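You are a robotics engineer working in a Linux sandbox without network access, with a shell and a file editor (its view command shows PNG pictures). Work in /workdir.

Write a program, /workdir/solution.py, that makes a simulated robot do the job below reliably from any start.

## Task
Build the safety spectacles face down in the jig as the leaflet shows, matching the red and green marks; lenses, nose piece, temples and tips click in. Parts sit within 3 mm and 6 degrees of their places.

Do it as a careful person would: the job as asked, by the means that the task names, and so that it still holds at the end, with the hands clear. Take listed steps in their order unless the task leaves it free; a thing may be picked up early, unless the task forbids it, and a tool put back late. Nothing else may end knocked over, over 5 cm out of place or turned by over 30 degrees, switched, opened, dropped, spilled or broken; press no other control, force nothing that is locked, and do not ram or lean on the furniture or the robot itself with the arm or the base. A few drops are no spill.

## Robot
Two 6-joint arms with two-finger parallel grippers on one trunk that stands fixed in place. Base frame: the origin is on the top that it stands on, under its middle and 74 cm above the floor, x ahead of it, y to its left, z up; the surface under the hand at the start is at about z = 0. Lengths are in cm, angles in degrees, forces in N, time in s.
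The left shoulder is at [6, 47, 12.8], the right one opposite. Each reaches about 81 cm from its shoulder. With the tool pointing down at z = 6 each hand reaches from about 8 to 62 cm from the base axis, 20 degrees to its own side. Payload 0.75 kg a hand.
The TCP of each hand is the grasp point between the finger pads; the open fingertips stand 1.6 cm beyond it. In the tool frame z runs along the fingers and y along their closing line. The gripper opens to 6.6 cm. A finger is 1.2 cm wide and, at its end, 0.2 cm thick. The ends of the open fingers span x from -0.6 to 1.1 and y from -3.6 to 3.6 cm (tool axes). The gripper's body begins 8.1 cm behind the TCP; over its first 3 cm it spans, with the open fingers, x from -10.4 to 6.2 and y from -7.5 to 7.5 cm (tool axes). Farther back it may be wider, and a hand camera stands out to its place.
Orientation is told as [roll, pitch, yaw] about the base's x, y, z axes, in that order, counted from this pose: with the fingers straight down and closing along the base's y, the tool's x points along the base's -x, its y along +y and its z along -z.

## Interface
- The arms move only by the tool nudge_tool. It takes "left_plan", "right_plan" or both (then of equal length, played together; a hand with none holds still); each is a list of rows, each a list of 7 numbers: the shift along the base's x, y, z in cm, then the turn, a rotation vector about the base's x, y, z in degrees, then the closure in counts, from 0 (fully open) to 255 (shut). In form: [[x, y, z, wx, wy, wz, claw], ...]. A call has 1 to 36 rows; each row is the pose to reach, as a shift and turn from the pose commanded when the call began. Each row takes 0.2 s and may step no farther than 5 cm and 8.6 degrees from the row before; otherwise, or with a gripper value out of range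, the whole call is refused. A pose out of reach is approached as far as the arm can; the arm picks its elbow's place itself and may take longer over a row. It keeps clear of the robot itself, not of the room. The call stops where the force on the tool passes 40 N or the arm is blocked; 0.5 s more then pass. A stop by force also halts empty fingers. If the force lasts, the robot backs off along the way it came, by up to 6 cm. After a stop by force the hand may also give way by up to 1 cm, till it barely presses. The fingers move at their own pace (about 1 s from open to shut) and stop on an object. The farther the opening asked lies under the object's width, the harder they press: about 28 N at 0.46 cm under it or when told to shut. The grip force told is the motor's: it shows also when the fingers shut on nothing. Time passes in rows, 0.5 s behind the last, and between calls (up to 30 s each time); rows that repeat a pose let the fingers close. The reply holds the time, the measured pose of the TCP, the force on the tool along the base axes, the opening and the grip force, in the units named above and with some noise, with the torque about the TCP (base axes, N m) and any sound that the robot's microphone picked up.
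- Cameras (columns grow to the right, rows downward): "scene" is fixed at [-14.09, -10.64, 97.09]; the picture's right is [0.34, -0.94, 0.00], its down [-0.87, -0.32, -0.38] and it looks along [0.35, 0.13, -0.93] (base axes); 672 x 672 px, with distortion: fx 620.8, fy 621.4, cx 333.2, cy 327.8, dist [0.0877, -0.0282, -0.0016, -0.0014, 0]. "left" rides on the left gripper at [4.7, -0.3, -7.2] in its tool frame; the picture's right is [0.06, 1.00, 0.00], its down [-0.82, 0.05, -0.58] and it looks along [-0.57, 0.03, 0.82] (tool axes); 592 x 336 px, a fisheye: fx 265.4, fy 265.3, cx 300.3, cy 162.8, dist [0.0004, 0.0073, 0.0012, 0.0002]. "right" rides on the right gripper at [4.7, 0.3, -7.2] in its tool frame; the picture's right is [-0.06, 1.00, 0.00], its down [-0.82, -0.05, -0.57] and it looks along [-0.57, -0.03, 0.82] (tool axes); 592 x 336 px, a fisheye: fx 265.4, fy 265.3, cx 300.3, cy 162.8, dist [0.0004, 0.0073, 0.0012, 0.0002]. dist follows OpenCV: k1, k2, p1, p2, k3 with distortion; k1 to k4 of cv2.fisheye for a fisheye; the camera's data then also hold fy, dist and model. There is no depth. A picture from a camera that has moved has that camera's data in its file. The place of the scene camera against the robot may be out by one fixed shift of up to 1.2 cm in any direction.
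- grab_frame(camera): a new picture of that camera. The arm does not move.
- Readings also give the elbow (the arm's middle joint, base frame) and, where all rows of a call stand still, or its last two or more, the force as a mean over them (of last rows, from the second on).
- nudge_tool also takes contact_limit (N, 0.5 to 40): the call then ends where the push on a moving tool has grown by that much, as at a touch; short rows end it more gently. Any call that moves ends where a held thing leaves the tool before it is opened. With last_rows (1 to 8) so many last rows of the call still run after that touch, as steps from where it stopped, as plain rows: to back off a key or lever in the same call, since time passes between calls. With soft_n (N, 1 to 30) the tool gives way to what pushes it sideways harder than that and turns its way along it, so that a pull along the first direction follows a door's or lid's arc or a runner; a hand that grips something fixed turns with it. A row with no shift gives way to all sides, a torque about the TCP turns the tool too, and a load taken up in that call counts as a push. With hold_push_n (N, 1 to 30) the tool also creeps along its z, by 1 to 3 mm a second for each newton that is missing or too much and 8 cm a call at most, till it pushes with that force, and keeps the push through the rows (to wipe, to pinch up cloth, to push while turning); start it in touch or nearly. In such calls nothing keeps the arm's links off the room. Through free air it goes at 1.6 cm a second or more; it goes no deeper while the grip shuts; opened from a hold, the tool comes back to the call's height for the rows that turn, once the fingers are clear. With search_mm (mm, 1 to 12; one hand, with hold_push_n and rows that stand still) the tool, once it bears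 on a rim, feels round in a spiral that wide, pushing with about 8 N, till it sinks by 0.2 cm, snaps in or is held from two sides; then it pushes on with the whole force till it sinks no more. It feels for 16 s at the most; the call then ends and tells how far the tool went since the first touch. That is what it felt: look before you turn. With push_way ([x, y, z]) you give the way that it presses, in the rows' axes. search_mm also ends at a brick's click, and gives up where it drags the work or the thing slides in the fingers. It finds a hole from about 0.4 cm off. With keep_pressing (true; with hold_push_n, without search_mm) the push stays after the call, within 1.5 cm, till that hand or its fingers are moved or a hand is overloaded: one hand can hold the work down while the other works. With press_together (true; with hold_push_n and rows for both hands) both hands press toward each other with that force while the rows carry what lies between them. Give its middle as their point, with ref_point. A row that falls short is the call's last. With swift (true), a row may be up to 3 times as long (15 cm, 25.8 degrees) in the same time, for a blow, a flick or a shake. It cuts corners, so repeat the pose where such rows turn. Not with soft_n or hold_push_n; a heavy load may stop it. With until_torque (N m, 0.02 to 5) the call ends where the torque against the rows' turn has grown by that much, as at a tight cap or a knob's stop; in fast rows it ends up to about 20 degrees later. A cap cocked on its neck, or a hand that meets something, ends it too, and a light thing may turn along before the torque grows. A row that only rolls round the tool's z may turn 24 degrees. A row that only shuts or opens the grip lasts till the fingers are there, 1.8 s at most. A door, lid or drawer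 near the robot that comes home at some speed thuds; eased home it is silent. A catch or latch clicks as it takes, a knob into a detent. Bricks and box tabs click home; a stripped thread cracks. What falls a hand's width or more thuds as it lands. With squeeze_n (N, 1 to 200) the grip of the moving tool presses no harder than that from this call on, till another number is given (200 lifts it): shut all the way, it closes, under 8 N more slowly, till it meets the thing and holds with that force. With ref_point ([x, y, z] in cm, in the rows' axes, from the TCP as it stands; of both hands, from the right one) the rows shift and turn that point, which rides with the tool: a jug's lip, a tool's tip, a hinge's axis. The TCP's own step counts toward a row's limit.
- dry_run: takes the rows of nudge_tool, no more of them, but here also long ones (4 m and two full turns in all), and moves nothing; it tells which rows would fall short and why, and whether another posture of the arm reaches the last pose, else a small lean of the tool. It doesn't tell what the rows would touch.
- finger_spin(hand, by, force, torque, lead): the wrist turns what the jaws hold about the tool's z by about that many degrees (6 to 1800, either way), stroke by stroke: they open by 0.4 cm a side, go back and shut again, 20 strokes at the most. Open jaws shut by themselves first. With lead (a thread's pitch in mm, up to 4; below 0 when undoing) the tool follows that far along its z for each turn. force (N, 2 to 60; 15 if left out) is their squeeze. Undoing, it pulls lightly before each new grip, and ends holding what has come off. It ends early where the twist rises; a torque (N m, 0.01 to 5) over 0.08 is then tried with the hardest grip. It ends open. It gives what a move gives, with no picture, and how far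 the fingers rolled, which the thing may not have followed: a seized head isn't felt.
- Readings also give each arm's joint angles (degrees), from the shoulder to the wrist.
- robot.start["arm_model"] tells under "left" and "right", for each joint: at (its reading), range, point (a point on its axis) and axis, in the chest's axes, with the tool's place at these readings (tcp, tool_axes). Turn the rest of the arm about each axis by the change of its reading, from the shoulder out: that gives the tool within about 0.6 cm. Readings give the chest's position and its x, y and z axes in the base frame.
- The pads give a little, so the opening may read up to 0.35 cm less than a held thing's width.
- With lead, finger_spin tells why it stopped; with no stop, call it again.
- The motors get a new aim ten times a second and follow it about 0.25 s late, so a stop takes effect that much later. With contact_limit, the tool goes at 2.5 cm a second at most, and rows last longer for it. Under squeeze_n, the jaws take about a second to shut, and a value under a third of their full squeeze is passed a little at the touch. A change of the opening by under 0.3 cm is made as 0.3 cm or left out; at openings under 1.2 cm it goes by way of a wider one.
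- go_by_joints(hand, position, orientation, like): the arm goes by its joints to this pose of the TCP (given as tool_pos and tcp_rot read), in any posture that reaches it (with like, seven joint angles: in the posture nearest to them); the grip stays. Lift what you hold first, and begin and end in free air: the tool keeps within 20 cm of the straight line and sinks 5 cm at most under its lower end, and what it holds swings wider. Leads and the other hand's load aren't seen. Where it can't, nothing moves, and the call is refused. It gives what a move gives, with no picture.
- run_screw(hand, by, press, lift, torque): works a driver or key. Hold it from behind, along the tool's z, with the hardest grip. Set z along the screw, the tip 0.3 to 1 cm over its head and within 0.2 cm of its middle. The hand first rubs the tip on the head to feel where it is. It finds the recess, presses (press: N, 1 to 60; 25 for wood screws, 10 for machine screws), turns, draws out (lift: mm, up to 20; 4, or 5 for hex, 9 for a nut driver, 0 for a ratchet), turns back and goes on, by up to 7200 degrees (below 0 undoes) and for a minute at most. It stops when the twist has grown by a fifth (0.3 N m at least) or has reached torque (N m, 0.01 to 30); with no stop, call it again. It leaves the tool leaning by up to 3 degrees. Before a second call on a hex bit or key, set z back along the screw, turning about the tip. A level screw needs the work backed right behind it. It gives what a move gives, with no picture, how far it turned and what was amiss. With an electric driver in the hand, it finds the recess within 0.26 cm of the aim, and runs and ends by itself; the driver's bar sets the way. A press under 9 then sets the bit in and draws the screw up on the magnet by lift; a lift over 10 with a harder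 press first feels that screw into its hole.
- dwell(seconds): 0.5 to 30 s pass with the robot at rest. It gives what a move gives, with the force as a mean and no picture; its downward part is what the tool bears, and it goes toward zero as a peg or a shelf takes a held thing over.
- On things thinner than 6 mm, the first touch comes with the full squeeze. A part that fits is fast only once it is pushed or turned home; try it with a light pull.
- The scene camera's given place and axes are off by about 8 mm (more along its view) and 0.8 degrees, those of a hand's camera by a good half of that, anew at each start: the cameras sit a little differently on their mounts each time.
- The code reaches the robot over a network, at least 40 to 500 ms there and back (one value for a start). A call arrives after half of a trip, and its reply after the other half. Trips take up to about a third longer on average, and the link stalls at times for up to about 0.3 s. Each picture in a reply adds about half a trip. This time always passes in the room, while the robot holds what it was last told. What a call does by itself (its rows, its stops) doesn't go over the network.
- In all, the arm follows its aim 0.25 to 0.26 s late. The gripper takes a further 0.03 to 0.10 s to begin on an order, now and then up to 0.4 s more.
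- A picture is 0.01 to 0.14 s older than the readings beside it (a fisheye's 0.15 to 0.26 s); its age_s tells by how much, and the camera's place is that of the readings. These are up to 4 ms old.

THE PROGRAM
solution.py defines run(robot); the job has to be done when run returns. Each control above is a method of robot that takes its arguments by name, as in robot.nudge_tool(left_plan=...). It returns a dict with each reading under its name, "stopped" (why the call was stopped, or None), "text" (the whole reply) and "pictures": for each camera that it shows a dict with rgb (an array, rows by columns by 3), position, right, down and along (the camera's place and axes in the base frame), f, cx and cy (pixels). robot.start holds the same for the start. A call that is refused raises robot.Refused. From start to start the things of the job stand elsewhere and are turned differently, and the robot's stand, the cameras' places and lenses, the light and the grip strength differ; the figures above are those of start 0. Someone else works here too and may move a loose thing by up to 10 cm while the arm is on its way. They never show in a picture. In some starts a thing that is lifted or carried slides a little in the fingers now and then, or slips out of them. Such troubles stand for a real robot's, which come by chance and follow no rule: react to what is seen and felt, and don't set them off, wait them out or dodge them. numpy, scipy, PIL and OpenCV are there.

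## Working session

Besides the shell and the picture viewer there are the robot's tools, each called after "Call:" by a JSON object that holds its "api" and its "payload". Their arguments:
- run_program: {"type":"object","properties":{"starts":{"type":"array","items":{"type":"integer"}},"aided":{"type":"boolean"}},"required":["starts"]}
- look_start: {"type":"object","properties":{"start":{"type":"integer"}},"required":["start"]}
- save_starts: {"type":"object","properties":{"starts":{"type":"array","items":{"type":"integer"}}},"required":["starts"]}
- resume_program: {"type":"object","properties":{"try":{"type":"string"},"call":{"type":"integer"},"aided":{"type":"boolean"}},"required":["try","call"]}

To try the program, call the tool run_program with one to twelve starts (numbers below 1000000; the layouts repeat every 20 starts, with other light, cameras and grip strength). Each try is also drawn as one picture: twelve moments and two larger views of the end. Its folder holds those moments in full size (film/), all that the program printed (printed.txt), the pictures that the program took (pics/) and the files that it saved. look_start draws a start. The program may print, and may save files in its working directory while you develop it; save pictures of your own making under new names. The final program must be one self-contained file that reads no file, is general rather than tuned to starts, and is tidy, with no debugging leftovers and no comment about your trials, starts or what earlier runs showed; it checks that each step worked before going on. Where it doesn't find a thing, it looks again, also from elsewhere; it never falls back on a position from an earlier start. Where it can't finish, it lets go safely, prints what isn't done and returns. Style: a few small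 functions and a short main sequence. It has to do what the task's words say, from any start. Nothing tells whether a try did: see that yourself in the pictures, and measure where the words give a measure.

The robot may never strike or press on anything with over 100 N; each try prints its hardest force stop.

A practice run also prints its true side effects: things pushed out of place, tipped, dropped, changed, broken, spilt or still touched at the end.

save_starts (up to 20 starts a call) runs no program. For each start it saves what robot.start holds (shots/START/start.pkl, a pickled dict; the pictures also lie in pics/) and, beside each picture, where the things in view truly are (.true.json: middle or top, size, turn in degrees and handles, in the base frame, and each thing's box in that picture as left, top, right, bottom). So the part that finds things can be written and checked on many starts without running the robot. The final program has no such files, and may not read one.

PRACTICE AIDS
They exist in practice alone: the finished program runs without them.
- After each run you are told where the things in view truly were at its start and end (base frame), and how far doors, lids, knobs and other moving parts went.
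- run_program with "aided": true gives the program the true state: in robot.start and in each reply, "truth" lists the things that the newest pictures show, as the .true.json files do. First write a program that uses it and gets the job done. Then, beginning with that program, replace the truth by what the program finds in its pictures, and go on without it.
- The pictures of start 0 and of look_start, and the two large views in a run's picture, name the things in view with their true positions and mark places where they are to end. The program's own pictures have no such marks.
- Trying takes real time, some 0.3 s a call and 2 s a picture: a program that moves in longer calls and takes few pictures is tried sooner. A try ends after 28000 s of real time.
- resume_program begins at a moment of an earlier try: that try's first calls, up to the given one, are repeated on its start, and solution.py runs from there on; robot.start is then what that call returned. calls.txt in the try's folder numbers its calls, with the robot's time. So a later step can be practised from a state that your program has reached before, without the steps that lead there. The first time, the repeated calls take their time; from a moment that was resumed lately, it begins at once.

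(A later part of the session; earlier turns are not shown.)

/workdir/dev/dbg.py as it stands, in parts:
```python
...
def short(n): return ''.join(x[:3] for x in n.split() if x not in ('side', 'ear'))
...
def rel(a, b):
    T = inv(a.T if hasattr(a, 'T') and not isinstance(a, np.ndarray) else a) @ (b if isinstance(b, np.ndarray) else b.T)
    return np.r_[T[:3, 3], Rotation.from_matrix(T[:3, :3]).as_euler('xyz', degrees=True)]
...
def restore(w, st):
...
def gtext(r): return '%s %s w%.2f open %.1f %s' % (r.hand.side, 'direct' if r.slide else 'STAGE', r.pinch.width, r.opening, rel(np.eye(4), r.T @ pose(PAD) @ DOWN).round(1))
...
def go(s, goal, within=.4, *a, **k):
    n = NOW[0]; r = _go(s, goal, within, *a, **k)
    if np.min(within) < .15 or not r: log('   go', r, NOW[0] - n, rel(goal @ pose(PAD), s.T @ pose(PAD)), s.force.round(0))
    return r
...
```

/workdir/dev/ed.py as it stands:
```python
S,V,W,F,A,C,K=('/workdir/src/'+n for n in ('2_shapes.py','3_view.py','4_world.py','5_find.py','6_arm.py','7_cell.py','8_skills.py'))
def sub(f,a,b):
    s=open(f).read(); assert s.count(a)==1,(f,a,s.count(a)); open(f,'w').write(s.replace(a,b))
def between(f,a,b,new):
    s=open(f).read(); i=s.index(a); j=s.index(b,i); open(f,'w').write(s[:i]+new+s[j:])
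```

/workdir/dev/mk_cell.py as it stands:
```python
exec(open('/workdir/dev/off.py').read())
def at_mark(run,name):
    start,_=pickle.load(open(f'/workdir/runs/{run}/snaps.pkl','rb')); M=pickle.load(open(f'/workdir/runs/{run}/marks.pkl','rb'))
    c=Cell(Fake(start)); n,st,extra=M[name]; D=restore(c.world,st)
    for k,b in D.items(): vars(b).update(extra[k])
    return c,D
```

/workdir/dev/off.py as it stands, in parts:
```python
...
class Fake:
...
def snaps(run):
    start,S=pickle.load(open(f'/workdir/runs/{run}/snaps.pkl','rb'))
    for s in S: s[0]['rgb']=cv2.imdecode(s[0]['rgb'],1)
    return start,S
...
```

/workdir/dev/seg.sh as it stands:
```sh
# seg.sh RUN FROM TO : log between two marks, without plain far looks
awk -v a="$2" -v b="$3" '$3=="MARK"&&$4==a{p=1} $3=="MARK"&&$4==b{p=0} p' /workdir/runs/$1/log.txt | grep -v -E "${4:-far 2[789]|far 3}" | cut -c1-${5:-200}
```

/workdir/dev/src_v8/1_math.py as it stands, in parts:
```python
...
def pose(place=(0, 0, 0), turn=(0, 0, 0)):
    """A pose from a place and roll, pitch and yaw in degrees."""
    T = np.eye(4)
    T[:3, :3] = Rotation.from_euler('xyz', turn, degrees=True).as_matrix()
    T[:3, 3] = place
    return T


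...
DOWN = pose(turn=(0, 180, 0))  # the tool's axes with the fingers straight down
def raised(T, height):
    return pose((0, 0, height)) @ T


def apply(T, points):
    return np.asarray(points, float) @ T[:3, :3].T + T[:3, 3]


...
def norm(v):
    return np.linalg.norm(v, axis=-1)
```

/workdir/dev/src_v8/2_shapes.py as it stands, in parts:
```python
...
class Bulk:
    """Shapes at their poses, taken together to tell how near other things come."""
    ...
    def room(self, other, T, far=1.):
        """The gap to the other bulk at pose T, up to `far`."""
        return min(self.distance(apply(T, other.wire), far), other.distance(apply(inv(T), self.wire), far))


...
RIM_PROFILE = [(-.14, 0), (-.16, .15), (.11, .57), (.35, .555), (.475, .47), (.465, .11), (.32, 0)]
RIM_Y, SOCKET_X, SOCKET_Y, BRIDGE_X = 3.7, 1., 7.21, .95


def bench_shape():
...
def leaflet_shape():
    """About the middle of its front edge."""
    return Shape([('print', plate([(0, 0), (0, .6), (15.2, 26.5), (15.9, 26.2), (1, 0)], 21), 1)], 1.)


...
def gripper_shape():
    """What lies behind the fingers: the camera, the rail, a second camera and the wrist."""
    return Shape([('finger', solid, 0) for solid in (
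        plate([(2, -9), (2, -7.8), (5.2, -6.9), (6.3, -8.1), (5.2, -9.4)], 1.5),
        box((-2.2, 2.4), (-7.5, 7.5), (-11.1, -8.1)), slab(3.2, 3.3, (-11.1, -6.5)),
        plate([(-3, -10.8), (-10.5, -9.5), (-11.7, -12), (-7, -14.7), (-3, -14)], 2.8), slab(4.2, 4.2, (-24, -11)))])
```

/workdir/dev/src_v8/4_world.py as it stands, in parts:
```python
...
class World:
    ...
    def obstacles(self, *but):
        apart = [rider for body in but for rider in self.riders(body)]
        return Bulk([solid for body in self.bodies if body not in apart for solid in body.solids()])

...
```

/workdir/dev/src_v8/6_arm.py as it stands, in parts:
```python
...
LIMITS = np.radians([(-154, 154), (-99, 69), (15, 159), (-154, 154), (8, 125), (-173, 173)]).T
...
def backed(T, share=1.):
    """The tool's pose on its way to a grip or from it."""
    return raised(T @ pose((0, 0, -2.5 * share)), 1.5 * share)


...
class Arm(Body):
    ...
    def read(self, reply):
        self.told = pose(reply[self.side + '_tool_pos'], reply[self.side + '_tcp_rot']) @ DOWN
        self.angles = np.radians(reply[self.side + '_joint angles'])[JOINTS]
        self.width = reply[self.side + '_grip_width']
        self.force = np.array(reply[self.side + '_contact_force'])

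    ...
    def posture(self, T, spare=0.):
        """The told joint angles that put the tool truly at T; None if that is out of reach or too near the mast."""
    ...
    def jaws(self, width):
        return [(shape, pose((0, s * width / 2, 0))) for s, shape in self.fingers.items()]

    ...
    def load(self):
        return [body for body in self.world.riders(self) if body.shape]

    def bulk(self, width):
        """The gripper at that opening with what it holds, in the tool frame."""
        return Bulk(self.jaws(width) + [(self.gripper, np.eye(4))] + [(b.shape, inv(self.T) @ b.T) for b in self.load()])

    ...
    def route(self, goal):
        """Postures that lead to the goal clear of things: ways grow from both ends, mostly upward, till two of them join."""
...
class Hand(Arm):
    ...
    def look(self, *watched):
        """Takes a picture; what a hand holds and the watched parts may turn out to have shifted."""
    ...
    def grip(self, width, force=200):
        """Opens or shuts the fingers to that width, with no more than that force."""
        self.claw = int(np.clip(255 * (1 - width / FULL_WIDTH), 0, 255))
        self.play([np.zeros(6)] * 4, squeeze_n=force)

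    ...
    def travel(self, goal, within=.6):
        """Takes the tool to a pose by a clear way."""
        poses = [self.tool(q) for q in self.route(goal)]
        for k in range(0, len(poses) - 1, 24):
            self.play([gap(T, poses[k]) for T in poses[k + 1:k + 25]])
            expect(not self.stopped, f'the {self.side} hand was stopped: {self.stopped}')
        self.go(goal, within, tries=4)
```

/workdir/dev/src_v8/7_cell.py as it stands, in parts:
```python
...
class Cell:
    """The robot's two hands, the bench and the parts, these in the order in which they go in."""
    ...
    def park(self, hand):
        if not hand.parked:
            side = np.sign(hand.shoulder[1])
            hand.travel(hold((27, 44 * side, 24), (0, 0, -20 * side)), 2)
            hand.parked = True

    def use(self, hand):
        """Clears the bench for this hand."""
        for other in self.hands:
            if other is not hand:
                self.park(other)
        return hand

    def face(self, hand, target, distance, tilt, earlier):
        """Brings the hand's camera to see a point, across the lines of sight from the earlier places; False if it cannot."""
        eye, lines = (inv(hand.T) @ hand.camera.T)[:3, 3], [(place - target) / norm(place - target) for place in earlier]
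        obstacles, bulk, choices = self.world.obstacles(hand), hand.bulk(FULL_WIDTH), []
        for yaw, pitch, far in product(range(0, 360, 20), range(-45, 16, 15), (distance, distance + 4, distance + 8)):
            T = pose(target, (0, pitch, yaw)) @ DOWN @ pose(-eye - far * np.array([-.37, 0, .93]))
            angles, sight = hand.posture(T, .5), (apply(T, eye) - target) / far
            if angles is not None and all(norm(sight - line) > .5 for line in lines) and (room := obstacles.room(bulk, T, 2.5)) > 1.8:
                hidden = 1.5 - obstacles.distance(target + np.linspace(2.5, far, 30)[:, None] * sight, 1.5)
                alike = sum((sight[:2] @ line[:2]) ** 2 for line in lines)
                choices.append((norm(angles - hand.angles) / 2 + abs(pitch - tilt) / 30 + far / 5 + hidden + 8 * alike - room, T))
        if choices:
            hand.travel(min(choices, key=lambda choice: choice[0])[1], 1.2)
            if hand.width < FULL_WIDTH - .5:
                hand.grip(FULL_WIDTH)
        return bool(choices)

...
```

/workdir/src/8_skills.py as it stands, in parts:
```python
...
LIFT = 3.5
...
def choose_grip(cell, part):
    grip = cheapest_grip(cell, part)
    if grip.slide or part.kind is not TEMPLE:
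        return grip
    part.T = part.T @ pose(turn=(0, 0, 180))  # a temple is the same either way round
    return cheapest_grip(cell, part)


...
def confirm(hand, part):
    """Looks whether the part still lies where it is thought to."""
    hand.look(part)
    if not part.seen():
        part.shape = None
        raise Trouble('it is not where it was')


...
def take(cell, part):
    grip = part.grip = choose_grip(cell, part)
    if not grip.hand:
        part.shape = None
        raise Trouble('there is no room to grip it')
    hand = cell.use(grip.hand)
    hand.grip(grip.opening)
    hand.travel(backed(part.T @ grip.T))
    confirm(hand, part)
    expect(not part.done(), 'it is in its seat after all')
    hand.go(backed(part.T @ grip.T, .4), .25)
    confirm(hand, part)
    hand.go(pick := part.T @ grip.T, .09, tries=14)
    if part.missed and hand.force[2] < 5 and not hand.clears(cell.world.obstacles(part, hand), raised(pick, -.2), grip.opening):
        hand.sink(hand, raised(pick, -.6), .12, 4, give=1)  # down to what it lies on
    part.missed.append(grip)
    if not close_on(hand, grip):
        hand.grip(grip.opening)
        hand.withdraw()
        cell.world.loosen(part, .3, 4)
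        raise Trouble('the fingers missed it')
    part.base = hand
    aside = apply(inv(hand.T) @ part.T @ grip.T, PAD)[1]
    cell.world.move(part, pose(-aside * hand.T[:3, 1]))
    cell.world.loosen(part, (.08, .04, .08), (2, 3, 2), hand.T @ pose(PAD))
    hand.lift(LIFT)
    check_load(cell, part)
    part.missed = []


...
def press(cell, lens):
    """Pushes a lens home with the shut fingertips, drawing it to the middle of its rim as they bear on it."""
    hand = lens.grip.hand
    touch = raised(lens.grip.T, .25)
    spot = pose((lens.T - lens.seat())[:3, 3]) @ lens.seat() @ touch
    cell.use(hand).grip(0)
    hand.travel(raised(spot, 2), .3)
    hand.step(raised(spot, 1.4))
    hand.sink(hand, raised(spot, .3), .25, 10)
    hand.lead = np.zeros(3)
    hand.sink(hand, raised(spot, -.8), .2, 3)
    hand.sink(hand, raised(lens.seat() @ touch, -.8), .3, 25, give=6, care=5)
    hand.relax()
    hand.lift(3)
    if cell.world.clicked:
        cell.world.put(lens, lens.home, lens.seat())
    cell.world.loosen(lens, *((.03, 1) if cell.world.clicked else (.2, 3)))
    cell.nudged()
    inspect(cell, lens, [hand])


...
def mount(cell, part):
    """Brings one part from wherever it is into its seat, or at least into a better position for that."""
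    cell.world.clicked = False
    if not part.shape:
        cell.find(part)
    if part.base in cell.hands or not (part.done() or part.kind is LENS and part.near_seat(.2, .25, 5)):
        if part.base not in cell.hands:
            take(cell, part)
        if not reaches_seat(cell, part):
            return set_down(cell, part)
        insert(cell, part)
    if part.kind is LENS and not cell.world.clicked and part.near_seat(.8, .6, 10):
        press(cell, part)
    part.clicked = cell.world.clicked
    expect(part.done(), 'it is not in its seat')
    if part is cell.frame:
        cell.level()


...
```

```bash
cd /workdir; export OMP_NUM_THREADS=1 OPENBLAS_NUM_THREADS=1; grep -n "MARK\|TROUBLE\|examine" runs/037_start95/log.txt | tail -40 | cut -c1-170; cat > /tmp/t1.py <<'E'
exec(open('/workdir/dev/mk_cell.py').read())
start,S=pickle.load(open('/workdir/runs/037_start95/snaps.pkl','rb'))
c,D=at_mark('037_start95','redshi2')
p=D['red side shield']
# last snapshots where the shield is known
idx=[i for i,s in enumerate(S) if s[4]['bodies']['red side shield'][5] and s[4]['bodies']['red side shield'][1]=='bench']
print(idx[-30:])
for i in idx[-1:],idx[-20:-19]:
  i=i[0]
  restore(c.world,S[i][4]); print(rel(np.eye(4),p), rel(c.leaflet,p))
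  for b in (1,.6,.3,0):
    c.leaflet.shape.berth=b
    g=choose_grip(c,p); print(i,b,g.cost, g.hand and gtext(g))
E
python /tmp/t1.py
```

```text
310: 643  1128   examine False redshi [ 0.05 -1.62 15.44 -1.49  0.18 -0.82] (err [ 0.31 12.72 15.45] tilt 2 yaw -91.0 z 5.9) [31.84 12.6   3.  ]
334: 657  1179   examine True redshi [  13.76  -19.42   -1.82 -151.07   36.75   93.03] (err [-0.13  0.09  0.21] tilt 125 yaw 168.0 z 1.5) [44.47 -6.75  0.68]
335: 657  1179   take TROUBLE there is no room to grip it
336: 657  1179 TROUBLE red side shield there is no room to grip it
339: 657  1179 MARK redshi3
362: 668  1210   examine True redshi [  13.83  -19.37   -1.85 -163.12   41.98   80.16] (err [-0.18  0.18  0.27] tilt 125 yaw 168.0 z 1.5) [45.73 -4.92  2.25]
363: 668  1210   take TROUBLE there is no room to grip it
364: 668  1210 TROUBLE red side shield there is no room to grip it
367: 668  1210 MARK redshi4
413: 685  1268   examine True redshi [  14.06  -19.43   -2.17 -129.89   29.57  107.54] (err [ 0.15  0.08 -0.02] tilt 125 yaw 168.0 z 1.5) [45.81 -4.86  2.23]
414: 685  1268   take TROUBLE there is no room to grip it
415: 685  1268 TROUBLE red side shield there is no room to grip it
418: 685  1268 MARK redshi5
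464: 699  1314   examine True redshi [  13.92  -19.37   -2.05 -141.52   35.86   97.92] (err [-0.04  0.16  0.09] tilt 125 yaw 168.0 z 1.5) [46.05 -4.91  1.91]
465: 699  1314   take TROUBLE there is no room to grip it
466: 699  1314 TROUBLE red side shield there is no room to grip it
469: 699  1314 MARK redshi6
492: 710  1362   examine True redshi [  13.92  -19.45   -2.06 -139.42   34.31  101.07] (err [0.02 0.06 0.07] tilt 125 yaw 168.0 z 1.5) [45.91 -4.86  2.04]
493: 710  1362   take TROUBLE there is no room to grip it
494: 710  1362 TROUBLE red side shield there is no room to grip it
497: 710  1362 MARK redshi7
543: 724  1407   examine True redshi [  13.99  -19.35   -2.19 -134.51   33.48  103.73] (err [0.07 0.16 0.  ] tilt 125 yaw 168.0 z 1.5) [45.91 -4.94  2.04]
544: 724  1407   take TROUBLE there is no room to grip it
545: 724  1407 TROUBLE red side shield there is no room to grip it
548: 724  1407 MARK redshi8
594: 738  1465   examine True redshi [  13.96  -19.42   -2.09 -138.62   34.55  101.01] (err [0.04 0.1  0.05] tilt 125 yaw 168.0 z 1.5) [45.98 -4.84  1.92]
595: 738  1465   take TROUBLE there is no room to grip it
596: 738  1465 TROUBLE red side shield there is no room to grip it
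599: 738  1465 MARK redshi9
622: 747  1496   examine True redshi [  14.11  -19.46   -2.2  -129.47   29.5   107.71] (err [ 0.21  0.06 -0.04] tilt 125 yaw 168.0 z 1.5) [45.95 -4.91  2.01]
623: 747  1496   take TROUBLE there is no room to grip it
624: 747  1496 TROUBLE red side shield there is no room to grip it
627: 747  1496 MARK redshi10
650: 756  1524   examine True redshi [  13.97  -19.33   -2.29 -129.81   35.22  107.66] (err [0.08 0.16 0.04] tilt 125 yaw 168.0 z 1.5) [46.1  -4.95  1.9 ]
651: 756  1524   take TROUBLE there is no room to grip it
652: 756  1524 TROUBLE red side shield there is no room to grip it
655: 756  1524 MARK redshi11
678: 767  1562   examine True redshi [  14.    -19.47   -2.12 -135.16   31.92  104.61] (err [0.12 0.03 0.  ] tilt 125 yaw 168.0 z 1.5) [45.95 -4.82  1.81]
679: 767  1562   take TROUBLE there is no room to grip it
680: 767  1562 TROUBLE red side shield there is no room to grip it
[396, 397, 398, 399, 400, 401, 402, 403, 404, 405, 406, 407, 408, 409, 410, 414, 415, 416, 417, 418, 419, 420, 421, 422, 423, 424, 425, 426, 427, 428]
[ 45.34  -5.26   0.22  -7.05 -13.59  82.77] [ -0.53 -11.57  -0.11  -6.59 -13.66  92.81]
428 1 inf None
428 0.6 inf None
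428 0.3 inf None
428 0 46.61476506419576 right STAGE w4.02 open 4.7 [ -1.4   0.1   1.1   0.  -20.  -90. ]
[  44.81   -7.59    0.12    7.44   -4.1  -106.83] [ -0.64 -13.96  -0.21   6.99  -4.11 -96.66]
406 1 inf None
406 0.6 inf None
406 0.3 inf None
406 0 46.87669382934199 right STAGE w4.02 open 4.7 [ -1.4  -0.1   1.1   0.  -20.   90. ]
```

```bash
cd /workdir; sh dev/seg.sh runs/037_start106 redtip0 redtip5 'look|sink' 190 | head -70; cat /tmp/j.py
```

```text
import pickle,sys,numpy as np
run=sys.argv[1]; C=pickle.load(open(f'runs/{run}/calls.pkl','rb'))
for n in map(int,sys.argv[2:]):
    c=[x for x in C if x[0]==n][0]; s=[x for x in c[2] if x.endswith('_plan')][0][:-5]; r=c[3]
    print(n,s,r[s+'_joint angles'],r[s+'_tool_pos'],r[s+'_tcp_rot'],r[s+'_contact_force'],{k:v for k,v in r.items() if not k.startswith(('left','right','chest','time')) and v})awk: fatal: cannot open file `/workdir/runs/runs/037_start106/log.txt' for reading: No such file or directory
```

```bash
cd /workdir; sh dev/seg.sh 037_start106 redshi0 redtip5 'sink' 170 | head -120
```

```text
 629  1158 MARK redshi0
 636  1185    look 147 r 0.7s ben:0.92 fra:0.90 nospie:0.23 redshi:0.81  |redshi moved [-0.14  0.14 -0.06 -0.07 -0.5  -0.18]
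 638  1188    look 148 r 0.7s ben:0.92 fra:0.90 nospie:0.00 redshi:0.86  |redshi moved [ 0.1   0.    0.05 -0.02 -0.08 -0.07]
 642  1193    go True 4 [ 0.04 -0.05 -0.06  0.12  0.1   0.01] [ 2.  2. -2.]
 648  1200    look 149 r 2.3s ben:0.93 fra:0.89 nospie:0.38 redtem:0.98 greshi:0.54 redshi:0.63  |redshi moved [-0.02 -0.04 -0.04  2.01 -0.93 -0.3 ] |fra moved [-0.05  0.
 648  1200   take redshi [ -3.33 -24.65   0.92   1.94  -1.6    0.31] (err [-0.34 -0.05 -0.05] tilt 0 yaw -90.0 z 6.9) inhand [-0.11 -0.06 -0.12 -0.86  2.    0.05] grip ri
 655  1238   face l True far 17 az 23 el 22
 656  1238    look 150 r 0.2s ben:0.99 redtem:0.99 redshi:0.88  |redshi moved [-0.   -0.    0.01 -0.7   0.54  0.47] |fra moved [-0.06  0.05  0.07  0.23  0.21  0.21] |redt
 657  1238    look 151 l 1.3s ben:0.98 fra:0.97 redtem:0.99 redshi:0.45  |redshi moved [-0.06 -0.04 -0.01  0.04 -0.21  0.17] |fra moved [ 0.02 -0.03 -0.02  0.07 -0.22  0.
 667  1250    look 152 r 0.2s ben:0.99 fra:0.94 redtem:0.95 redshi:0.89  |redshi moved [ 0.    0.    0.   -0.06  0.02  0.07] |fra moved [ 0.    0.01  0.01  0.   -0.07 -0.
 668  1250    look 153 l 0.4s ben:0.97 fra:0.98 redtem:1.00 redshi:0.77  |redshi moved [-0.02 -0.01 -0.01 -0.31  0.   -0.15] |fra moved [-0.03 -0.03  0.02 -0.08 -0.02 -0.
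 680  1264   hover redshi [-0.08 -0.03 10.63  0.22 -0.57 -1.03] (err [-0.1  -0.08  0.03] tilt 1 yaw -92.0 z 16.5)
 701  1286   thread r w3.95 redshi [-0.    0.05  2.5   0.78 -1.22 -2.59] (err [-0.02  0.02 -0.02] tilt 0 yaw -93.0 z 8.4)
 703  1286    look 154 r 0.7s ben:0.97 fra:0.87 redtem:0.65 redshi:0.94  |redshi moved [ 0.   -0.   -0.01 -0.03 -0.04 -0.03] |fra moved [-0.06 -0.03  0.    0.04 -0.27  0.
 704  1286    look 155 l 0.5s ben:0.97 fra:0.94 redtem:0.88 redshi:0.75  |redshi moved [-0.01 -0.02  0.03 -0.05 -0.02 -0.03] |fra moved [-0.02 -0.03  0.04 -0.05 -0.01 -0.
 709  1294    look 156 r 0.7s ben:0.99 fra:0.90 redtem:0.89 redshi:0.65  |fra moved [-0.    0.03 -0.01  0.02  0.07  0.01] |redtem moved [-0.    0.03 -0.01  0.03  0.09  0.
 710  1294    look 157 l 1.1s ben:0.97 fra:0.93 redtem:0.99 redshi:0.99  |fra moved [-0.01  0.03 -0.    0.03 -0.01  0.02] |redtem moved [-0.01  0.03 -0.    0.03 -0.02  0.
 710  1294   leave redshi [-0.   -0.14 -0.01  0.21 -0.35  2.99] (err [-0.02 -0.1  -0.01] tilt 2 yaw -84.0 z 5.9)
 710  1294 END redshi True [-0.   -0.14 -0.01  0.21 -0.35  2.99] (err [-0.02 -0.1  -0.01] tilt 2 yaw -84.0 z 5.9) frame [-0.05 -0.07  0.06  0.04 -0.04  0.42] (err [0.16 0
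 710  1294 MARK redtip0
 714  1317   take TROUBLE no clear way for the right hand
 714  1317 TROUBLE red side ear tip no clear way for the right hand
 714  1317 END redtip False [  4.1  -39.67 -11.37  -1.81  -3.32  -0.16] (err [-0.98 -0.    0.27] tilt 3 yaw -90.0 z 4.0) frame [-0.05 -0.07  0.06  0.04 -0.04  0.42] (err 
 714  1317   recover redtip [  4.1  -39.67 -11.37  -1.81  -3.32  -0.16] (err [-0.98 -0.    0.27] tilt 3 yaw -90.0 z 4.0)
 714  1317 MARK redtip1
 715  1349   take TROUBLE no clear way for the right hand
 715  1349 TROUBLE red side ear tip no clear way for the right hand
 715  1349 END redtip False [  4.1  -39.67 -11.37  -1.81  -3.32  -0.16] (err [-0.88 -0.    0.27] tilt 3 yaw -90.0 z 4.0) frame [-0.05 -0.07  0.06  0.04 -0.04  0.42] (err 
 715  1349   recover redtip [  4.1  -39.67 -11.37  -1.81  -3.32  -0.16] (err [-0.88 -0.    0.27] tilt 3 yaw -90.0 z 4.0)
 715  1349 MARK redtip2
 716  1380   take TROUBLE no clear way for the right hand
 716  1380 TROUBLE red side ear tip no clear way for the right hand
 716  1380 END redtip False [  4.1  -39.67 -11.37  -1.81  -3.32  -0.16] (err [-0.88 -0.    0.27] tilt 3 yaw -90.0 z 4.0) frame [-0.05 -0.07  0.06  0.04 -0.04  0.42] (err 
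 716  1380   recover redtip [  4.1  -39.67 -11.37  -1.81  -3.32  -0.16] (err [-0.88 -0.    0.27] tilt 3 yaw -90.0 z 4.0)
 716  1380 MARK redtip3
 717  1412   take TROUBLE no clear way for the right hand
 717  1412 TROUBLE red side ear tip no clear way for the right hand
 717  1412 END redtip False [  4.1  -39.67 -11.37  -1.81  -3.32  -0.16] (err [-0.88 -0.    0.27] tilt 3 yaw -90.0 z 4.0) frame [-0.05 -0.07  0.06  0.04 -0.04  0.42] (err 
 717  1412   recover redtip [  4.1  -39.67 -11.37  -1.81  -3.32  -0.16] (err [-0.88 -0.    0.27] tilt 3 yaw -90.0 z 4.0)
 717  1412 MARK gretip0
 723  1473    look 158 r 1.1s ben:0.87 fra:0.92 gretip:0.71  |gretip moved [ 0.    0.2   0.08 -0.08 -0.23 -0.08]
 725  1476    look 159 r 1.1s ben:0.89 fra:0.96 gretip:0.82  |gretip moved [ 0.15  0.03  0.19  0.9  -0.32  0.49]
 729  1481    go True 4 [ 0.05  0.01  0.01 -0.09 -0.23  0.23] [ 2.  0. -3.]
 734  1486    look 160 r 1.5s ben:0.84 fra:0.86 gretem:1.00 greshi:0.57 gretip:0.59  |gretip moved [ 0.03 -0.01  0.05 -0.72  1.32 -0.89] |fra moved [-0.07 -0.01 -0.12 -0.
 734  1486   take gretip [  4.18 -20.19  -7.57  -0.55  -2.2   -0.67] (err [-0.04  0.02  0.02] tilt 2 yaw -90.0 z 7.8) inhand [-0.04  0.01 -0.01 -0.09  1.39 -0.98] grip ri
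 739  1507   face l True far 22 az 101 el 21
 740  1507    look 161 r 0.5s ben:1.00 gretem:1.00 gretip:0.63  |gretip moved [ 0.04  0.    0.01  0.22 -1.15 -0.21] |fra moved [-0.11  0.01 -0.06 -0.05  0.16  0.18] |gret
 741  1507    look 162 l 0.2s ben:0.99 gretem:1.00 gretip:0.92  |gretip moved [-0.13  0.06 -0.36  0.27 -0.03 -0.01] |fra moved [ 0.02  0.13 -0.27  0.26 -0.12 -0.09] |gret
 750  1517    look 163 r 0.6s ben:1.00 gretem:1.00 gretip:0.60  |gretip moved [ 0.   -0.   -0.    0.03  0.11 -0.02] |fra moved [-0.03  0.03  0.01  0.11  0.08 -0.05] |gret
 751  1517    look 164 l 0.2s ben:1.00 gretem:0.99 gretip:0.90  |gretip moved [-0.16 -0.05 -0.01 -0.11  0.08 -0.14] |fra moved [-0.08 -0.07  0.01 -0.11  0.04 -0.13] |gret
 760  1528   hover gretip [ 0.04  0.02  1.92  0.21  0.2  -0.03] (err [ 0.    0.03 -0.02] tilt 2 yaw -89.0 z 17.4)
 774  1542    !! snap None
 774  1542   plug r w0.61 gretip [ 0.02  0.05 -0.03  0.99  0.19 -0.45] (err [-0.05  0.13  0.03] tilt 2 yaw -89.0 z 15.4)
 780  1548    look 165 r 0.3s ben:0.98 fra:0.91 gretem:1.00  |fra moved [ 0.07  0.06 -0.01  0.03  0.01 -0.22] |gretem moved [ 0.04  0.06 -0.01  0.04  0.   -0.21]
 781  1548    look 166 l 0.2s ben:1.00 gretem:1.00  |fra moved [-0.05 -0.01 -0.01 -0.01 -0.01 -0.23] |gretem moved [-0.08 -0.01 -0.01 -0.   -0.   -0.19]
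 781  1548   leave gretip [ 0.   -0.   -0.    0.21 -0.1   0.04] (err [-0.07  0.    0.05] tilt 1 yaw -89.0 z 15.4)
 781  1548 END gretip True [ 0.   -0.   -0.    0.21 -0.1   0.04] (err [-0.07  0.    0.05] tilt 1 yaw -89.0 z 15.4) frame [-0.06 -0.05  0.06  0.04 -0.05  0.18] (err [0.18 
 781  1548 MARK redtip4
 788  1576    look 167 r 0.8s ben:0.97 fra:0.71 nospie:0.00 greshi:0.33 redtip:1.00  |redtip moved [-0.13  0.22  0.08 -0.29 -0.65 -0.38]
 790  1579    look 168 r 0.9s ben:0.98 fra:0.00 nospie:0.43 redtip:0.93  |redtip moved [-0.02 -0.04 -0.01 -0.17 -0.14  0.04]
 804  1594    go False 14 [-0.42  0.13 -1.35 -0.4  -0.5   1.24] [-1. -0.  2.]
 809  1602   take TROUBLE the fingers missed it
 809  1602 TROUBLE red side ear tip the fingers missed it
 809  1602 END redtip False [  4.22 -39.71 -11.4   -1.25  -3.13   0.19] (err [-0.3   0.01 -0.03] tilt 3 yaw -90.0 z 4.0) frame [-0.05 -0.03  0.06  0.03 -0.04  0.11] (err 
 809  1602   recover redtip [  4.22 -39.71 -11.4   -1.25  -3.13   0.19] (err [-0.3   0.01 -0.03] tilt 3 yaw -90.0 z 4.0)
```

```bash
cd /workdir; export OMP_NUM_THREADS=1 OPENBLAS_NUM_THREADS=1; python /tmp/j.py 037_start106 713 714 787 789 795 803; cat > /tmp/t2.py <<'E'
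exec(open('/workdir/dev/mk_cell.py').read())
import time
for mk in ('redtip1','redtip4','redtip5'):
  c,D=at_mark('037_start106',mk)
  p=D['red side ear tip']
  g=choose_grip(c,p); print(mk,gtext(g),g.cost)
  h=g.hand; pick=p.T@g.T
  for T in (h.T,pick,backed(pick),raised(pick,LIFT)): 
    q=h.posture(T); print('  ',None if q is None else np.degrees(q), c.world.obstacles(h).room(h.bulk(g.opening),T,2.5))
  h.width=g.opening
  t=time.time()
  try: r=h.route(backed(pick)); print('route',len(r),time.time()-t)
  except Trouble as e: print(e,time.time()-t)
E
python /tmp/t2.py
```

```text
713 left [7.5, -25.0, 0.0, 107.9, 2.7, 101.3, -11.2] [26.72, 43.38, 26.29] [-3.4, 3.6, -19.2] [2.6, -0.5, 3.4] {}
714 right [72.4, 13.7, 0.0, 93.3, -0.1, 53.9, -17.3] [20.6, -1.14, 12.89] [-6.0, -18.2, 90.7] [0.5, 3.2, -1.0] {}
787 right [-28.5, -7.3, 0.0, 146.0, 37.7, 73.8, -144.2] [24.05, -43.45, 6.59] [0.8, -44.7, 93.7] [-0.7, -0.5, 2.3] {}
789 right [-25.5, -3.8, 0.0, 148.6, 40.7, 68.3, -146.4] [23.82, -42.11, 4.48] [1.5, -44.9, 93.3] [-0.6, -1.0, 2.9] {}
795 right [-25.5, -3.5, 0.0, 148.8, 40.9, 68.3, -146.6] [23.75, -42.0, 4.42] [1.8, -45.2, 93.1] [-0.6, -0.6, 2.0] {}
803 right [-25.4, -3.2, 0.0, 148.8, 40.9, 68.2, -146.7] [23.72, -41.98, 4.32] [2.0, -45.4, 93.0] [-1.4, -0.4, 2.1] {}
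redtip1 right direct w1.01 open 1.7 [ -0.    0.2   1.1   0.  -50.   90. ] 2.929170124273047
   [ 72.21  13.57  93.44   0.08  54.08 -17.41] 0.07785616332858514
   [ -23.34   -0.38  149.96   43.36   64.11 -149.86] 0.08521645602678127
   [ -27.89   -6.15  146.68   37.86   72.25 -144.77] 1.0465444530200643
   [ -23.34   -8.2   147.94   40.47   70.7  -141.99] 0.0262784160578029
no clear way for the right hand 33.65150713920593
redtip4 right direct w1.01 open 1.7 [ -0.   -0.1   1.3  -0.  -50.   90. ] 4.845238914606538
   [  47.67   19.09   82.97   22.79  106.02 -131.08] 1.1865421938348248
   [ -24.11   -0.03  149.39   42.76   65.21 -149.8 ] 0.1452604861397404
   [ -28.58   -5.6   146.04   37.49   73.28 -144.9 ] 1.1502261473999476
   [ -24.11   -7.75  147.38   40.09   71.79 -142.14] 0.16603775044812258
route 55 0.12369751930236816
redtip5 right direct w1.01 open 1.7 [  0.   -0.1   1.3   0.  -50.   90. ] 4.832480392984283
   [ -30.21   -7.47  144.45   35.63   76.66 -143.21] 2.199299387210407
   [ -24.03   -0.18  149.49   42.81   65.14 -149.83] 0.14526048613972975
   [ -28.51   -5.76  146.14   37.52   73.22 -144.93] 1.1514949038943572
   [ -24.03   -7.9   147.47   40.12   71.72 -142.16] 0.16922038312340001
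route 3 0.011451005935668945
```

```bash
cd /workdir; export OMP_NUM_THREADS=1 OPENBLAS_NUM_THREADS=1; cat > /tmp/t3.py <<'E'
exec(open('/workdir/dev/mk_cell.py').read())
for run in sys.argv[1:]:
  M=pickle.load(open(f'/workdir/runs/{run}/marks.pkl','rb')); out=[]
  start,_=pickle.load(open(f'/workdir/runs/{run}/snaps.pkl','rb')); c=Cell(Fake(start))
  for mk,(n,st,extra) in M.items():
    D=restore(c.world,st)
    for k,b in D.items(): vars(b).update(extra[k])
    p=[p for p in c.parts if mk.startswith(short(p.name))][0]
    if not p.shape or p.base in c.hands or not mk.endswith('0'): continue
    g=choose_grip(c,p)
    if not g.hand: continue
    h=g.hand; ob=c.world.obstacles(h)
    r=[ob.room(Bulk(h.jaws(w)),h.T,2) for w in np.linspace(h.width,g.opening,5)]
    if min(r)<.9: out.append('%s %.2f>%.2f'%(mk,r[0],min(r[1:])))
  print(run,out)
E
(python /tmp/t3.py 037_start87 037_start96 037_start100 037_start101 037_start104 > /tmp/a.txt &) ; python /tmp/t3.py 037_start106 037_start107 037_start112 037_start115 037_start116 037_start119; sleep 3; cat /tmp/a.txt
```

```text
037_start106 ['redtem0 0.52>0.58', 'greshi0 0.89>0.89', 'redtip0 0.71>0.16', 'gretip0 0.13>0.13']
037_start107 ['greshi0 0.63>1.04']
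037_start112 ['redtem0 0.69>0.69', 'greshi0 0.67>0.99', 'redshi0 0.91>0.89', 'gretip0 0.94>0.86', 'redtip0 0.51>0.56']
037_start115 ['greshi0 0.58>0.98', 'redtip0 0.80>0.80']
037_start116 ['redtem0 0.63>0.68', 'redtip0 0.97>0.57']
037_start119 ['redtem0 0.64>0.64', 'greshi0 0.60>1.02', 'redtip0 0.79>0.73']
037_start87 ['greshi0 0.64>1.03', 'redshi0 0.92>0.90']
037_start96 ['redtem0 0.59>0.62', 'greshi0 0.71>0.96', 'redshi0 0.81>0.79', 'redtip0 0.99>0.75']
037_start100 ['redtem0 0.61>0.64', 'greshi0 0.65>0.94', 'redtip0 1.09>0.61']
037_start101 ['greshi0 0.53>0.95', 'redtip0 0.55>0.35']
037_start104 []
```

```bash
cd /workdir; export OMP_NUM_THREADS=1 OPENBLAS_NUM_THREADS=1; grep -n " take redtip" runs/037_start106/log.txt runs/03*_start86/log.txt runs/0*_start[246]6/log.txt runs/0*_start6/log.txt | sed 's/(err.*grip//' | cut -c1-200; cat > /tmp/t4.py <<'E'
exec(open('/workdir/dev/mk_cell.py').read())
for lim in (159,156,155,153):
  LIMITS[1,2]=np.radians(lim)
  for mk in ('redtip0','redtip4'):
    c,D=at_mark('037_start106',mk)
    p=D['red side ear tip']
    g=choose_grip(c,p); print(lim,mk,gtext(g),'%.1f'%g.cost,np.degrees(g.hand.posture(p.T@g.T)))
E
python /tmp/t4.py; python - <<'E'
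import pickle,glob,numpy as np
# the greatest elbow angles reached at low heights
R=[]
for f in glob.glob('/workdir/runs/03[4-7]_start*/calls.pkl'):
    C=pickle.load(open(f,'rb'))
    for s in ('left','right'):
        a=[(c[3][s+'_joint angles'],c[3][s+'_tool_pos']) for c in C if s+'_joint angles' in c[3]]
        m=max(a,key=lambda x:x[0][3]); R.append((m[0][3],f.split('/')[3],s,m))
for r in sorted(R)[-12:]: print(r)
E
```

```text
runs/037_start106/log.txt:358: 827  1635   take redtip [  4.5  -39.59  -8.12  -1.82  -2.77   1.01]  right direct w0.61 open 2.0 [ 0.  -0.   0.7 -0.  -5.   0. ]
runs/036_start86/log.txt:336: 744  1374   take redtip [  4.68 -39.39  -7.72  -1.24  -0.84   4.13]  right direct w1.01 open 1.7 [  0.    0.2   1.1   0.  -50.   90. ]
runs/031_start26/log.txt:337: 769  1712   take redtip [  4.39 -39.73  -7.86   0.47  -1.68  -0.62]  right direct w1.01 open 1.7 [ -0.    0.2   1.1  -0.  -50.   90. ]
runs/033_start46/log.txt:363: 763  1394   take redtip [  4.26 -39.69  -7.79  -1.48  -2.45   0.6 ]  right direct w1.01 open 1.7 [ -0.    0.2   1.1  -0.  -50.   90. ]
159 redtip0 right direct w1.01 open 1.7 [ -0.    0.2   1.1   0.  -50.   90. ] 2.9 [ -23.34   -0.38  149.96   43.36   64.11 -149.86]
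159 redtip4 right direct w1.01 open 1.7 [ -0.   -0.1   1.3  -0.  -50.   90. ] 4.8 [ -24.11   -0.03  149.39   42.76   65.21 -149.8 ]
156 redtip0 right direct w1.01 open 2.4 [ -0.    0.3   1.    0.  -60.   90. ] 5.1 [ -28.27    8.61  148.55   46.22   70.3  -159.36]
156 redtip4 right direct w0.61 open 2.0 [-0.   0.   0.7 -0.  -0.  -0. ] 10.6 [ 22.66 -14.9  146.1   -8.81  46.83  24.61]
155 redtip0 right direct w0.61 open 2.0 [-0.   0.   0.7  0.  -0.  -0. ] 10.6 [ 23.4  -14.97 146.14  -9.73  46.87  26.09]
155 redtip4 right direct w0.61 open 2.0 [-0.   0.   0.7 -0.  -0.  -0. ] 10.6 [ 22.66 -14.9  146.1   -8.81  46.83  24.61]
153 redtip0 right direct w0.61 open 2.0 [ -0.1   0.    0.7   0.  -15.  180. ] 11.7 [  19.22   -5.76  137.92   -3.78   59.94 -161.59]
153 redtip4 right direct w0.61 open 2.0 [ -0.1   0.    0.7   0.  -15.  180. ] 11.7 [  18.67   -5.63  137.84   -3.23   60.02 -162.65]
(152.6, '036_start92', 'left', ([-2.5, -39.9, 0.0, 152.6, 33.8, 56.1, -83.0], [24.35, 38.59, 11.04]))
(153.2, '036_start92', 'right', ([51.6, -3.8, 0.0, 153.2, 106.0, 32.4, -137.6], [16.82, -16.79, 4.32]))
(153.3, '036_start86', 'right', ([54.9, -17.4, 0.0, 153.3, 22.2, 27.6, -57.1], [16.81, -25.52, 3.04]))
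(153.5, '035_start64', 'left', ([10.2, -32.9, 0.0, 153.5, 22.9, 37.7, -45.0], [27.22, 38.34, 8.21]))
(153.7, '035_start63', 'right', ([26.3, -25.3, 0.0, 153.7, -7.0, 23.0, 18.2], [29.43, -36.48, 6.32]))
(154.2, '034_start43', 'right', ([26.6, -25.2, 0.0, 154.2, -8.8, 21.8, 19.4], [29.52, -36.5, 6.26]))
(154.4, '037_start104', 'left', ([2.8, -42.7, 0.0, 154.4, 21.8, 47.4, -48.2], [25.13, 40.59, 10.14]))
(154.6, '035_start74', 'right', ([28.4, -8.8, 0.0, 154.6, 71.3, 36.2, -123.1], [21.88, -25.7, 3.09]))
(154.7, '035_start73', 'right', ([27.0, -9.2, 0.0, 154.7, 72.2, 37.6, -120.1], [22.11, -25.75, 3.53]))
(154.9, '034_start46', 'right', ([107.7, -5.4, 0.0, 154.9, -83.5, 43.0, -29.1], [11.46, -19.59, 4.01]))
(156.5, '035_start75', 'right', ([117.0, -9.4, 0.0, 156.5, -54.9, 55.8, -42.1], [11.03, -27.11, 3.59]))
(160.0, '035_start71', 'right', ([28.2, -37.4, 0.0, 160.0, -9.5, 26.4, 11.1], [26.23, -37.82, 7.1]))
```

```bash
cd /workdir; export OMP_NUM_THREADS=1 OPENBLAS_NUM_THREADS=1; cat > /tmp/t5.py <<'E'
exec(open('/workdir/dev/mk_cell.py').read())
G=gripper_shape().wire
R=[]
for f in glob.glob('/workdir/runs/03[1-7]_start*/calls.pkl'):
    C=pickle.load(open(f,'rb'))
    for s,y in (('left',47),('right',-47)):
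        best=(99,)
        for c in C:
            r=c[3]
            if s+'_tool_pos' not in r or norm(np.array(r[s+'_tool_pos'][:2])-(6,y))>30: continue
            T=pose(r[s+'_tool_pos'],r[s+'_tcp_rot'])@DOWN; P=apply(T,G); P=P[P[:,2]<20]
            if len(P):
                d=norm(P[:,:2]-(6,y)); k=d.argmin(); best=min(best,(round(d[k],2),f.split('/')[3],s,c[0],tuple(P[k].round(1)),r[s+'_joint angles'][3]))
        R.append(best)
for r in sorted(R)[:14]: print(*[np.array(x) if isinstance(x,tuple) else x for x in r])
E
python /tmp/t5.py
```

```text
7.57 031_start25 left 827 [ 5.8 39.4 19.8] 145.0
7.91 031_start26 right 570 [ 12.6 -42.6  19.9] 160.5
8.04 033_start46 right 596 [ 12.6 -42.5  20. ] 160.2
8.3 032_start45 right 3412 [ 13.7 -50.2  13.8] 151.7
8.85 032_start51 right 288 [ 14.8 -47.8  19.9] 158.6
8.88 031_start25 right 812 [  6.4 -38.1  19.5] 158.5
9.07 031_start24 left 186 [14.3 43.3 19.8] 156.0
9.24 036_start92 left 89 [13.8 42.1 18.9] 152.6
9.44 031_start40 right 481 [ 12.6 -40.3  19.7] 153.3
9.45 035_start75 right 681 [  3.2 -38.   13.9] 153.3
9.48 037_start104 left 161 [14.8 43.5 19.8] 154.4
9.56 032_start46 right 347 [ 13.5 -41.1  19. ] 145.3
9.72 032_start46 left 199 [11.  38.6 14.4] 147.4
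9.95 033_start52 right 578 [ 13.  -39.9  20. ] 156.2
```

```bash
cd /workdir; export OMP_NUM_THREADS=1 OPENBLAS_NUM_THREADS=1; python - <<'E'
exec(open('/workdir/dev/ed.py').read())
sub(K,"""    hand.go(backed(part.T @ grip.T, .4), .25)
    confirm(hand, part)
""","""    hand.go(backed(part.T @ grip.T, .4), .25)
    hand.look(part)
""")
sub(K,"""    hand = cell.use(grip.hand)
    hand.grip(grip.opening)
    hand.travel(backed""","""    hand = cell.ready(grip.hand, grip.opening)
    hand.travel(backed""")
sub(K,"""    cell.use(hand).grip(0)
    hand.travel(raised(spot, 2), .3)""","""    cell.ready(hand, 0).travel(raised(spot, 2), .3)""")
sub(C,"""    def face(self, hand""","""    def ready(self, hand, width):
        \"\"\"Clears the bench for this hand and sets its opening, out of the way if the fingers would come close to something.\"\"\"
        swept = Bulk(hand.jaws(width) + hand.jaws((width + hand.width) / 2))
        if self.world.obstacles(self.use(hand)).room(swept, hand.T) < .6:
            self.park(hand)
        hand.grip(width)
        return hand

    def face(self, hand""")
sub(K,"""    cell.world.clicked = False
    if not part.shape:""","""    cell.world.clicked = False
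    cell.leaflet.shape.berth = BERTH if part.tries < 4 else 0  # a part that keeps failing may lie against the leaflet
    if not part.shape:""")
sub(S,"(1, 0)], 21), 1)], 1.)","(1, 0)], 21), 1)], BERTH)")
sub(S,"RIM_Y, SOCKET_X, SOCKET_Y, BRIDGE_X = 3.7, 1., 7.21, .95\n","RIM_Y, SOCKET_X, SOCKET_Y, BRIDGE_X = 3.7, 1., 7.21, .95\nBERTH = 1.  # how far the hands keep off the leaflet\n")
E
grep -n "confirm" src/*.py; grep -n "\.grip(" src/*.py
```

```text
src/8_skills.py:97:def confirm(hand, part):
src/8_skills.py:126:    confirm(hand, part)
src/7_cell.py:164:        hand.grip(width)
src/7_cell.py:181:                hand.grip(FULL_WIDTH)
src/8_skills.py:113:    hand.grip(0, 10 if wide else 200)
src/8_skills.py:115:        hand.grip(0)
src/8_skills.py:135:        hand.grip(grip.opening)
src/8_skills.py:240:    hand.grip(part.grip.opening)
src/8_skills.py:356:        hand.grip(0)
```

```bash
cd /workdir; cp -r src dev/src_v9; cat src/*.py > solution.py; python -c "import solution; print('ok')"; grep -n "open(\|pickle\|truth\|import " solution.py; awk 'length>132' solution.py | wc -l
```

```text
ok
7:from collections import namedtuple
8:from itertools import islice, product
10:import cv2
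11:import numpy as np
12:from scipy.linalg import expm
13:from scipy.ndimage import binary_dilation, binary_erosion, binary_opening
14:from scipy.spatial import ConvexHull
15:from scipy.spatial.distance import cdist
16:from scipy.spatial.transform import Rotation
17:from scipy.stats.qmc import Halton
3
```

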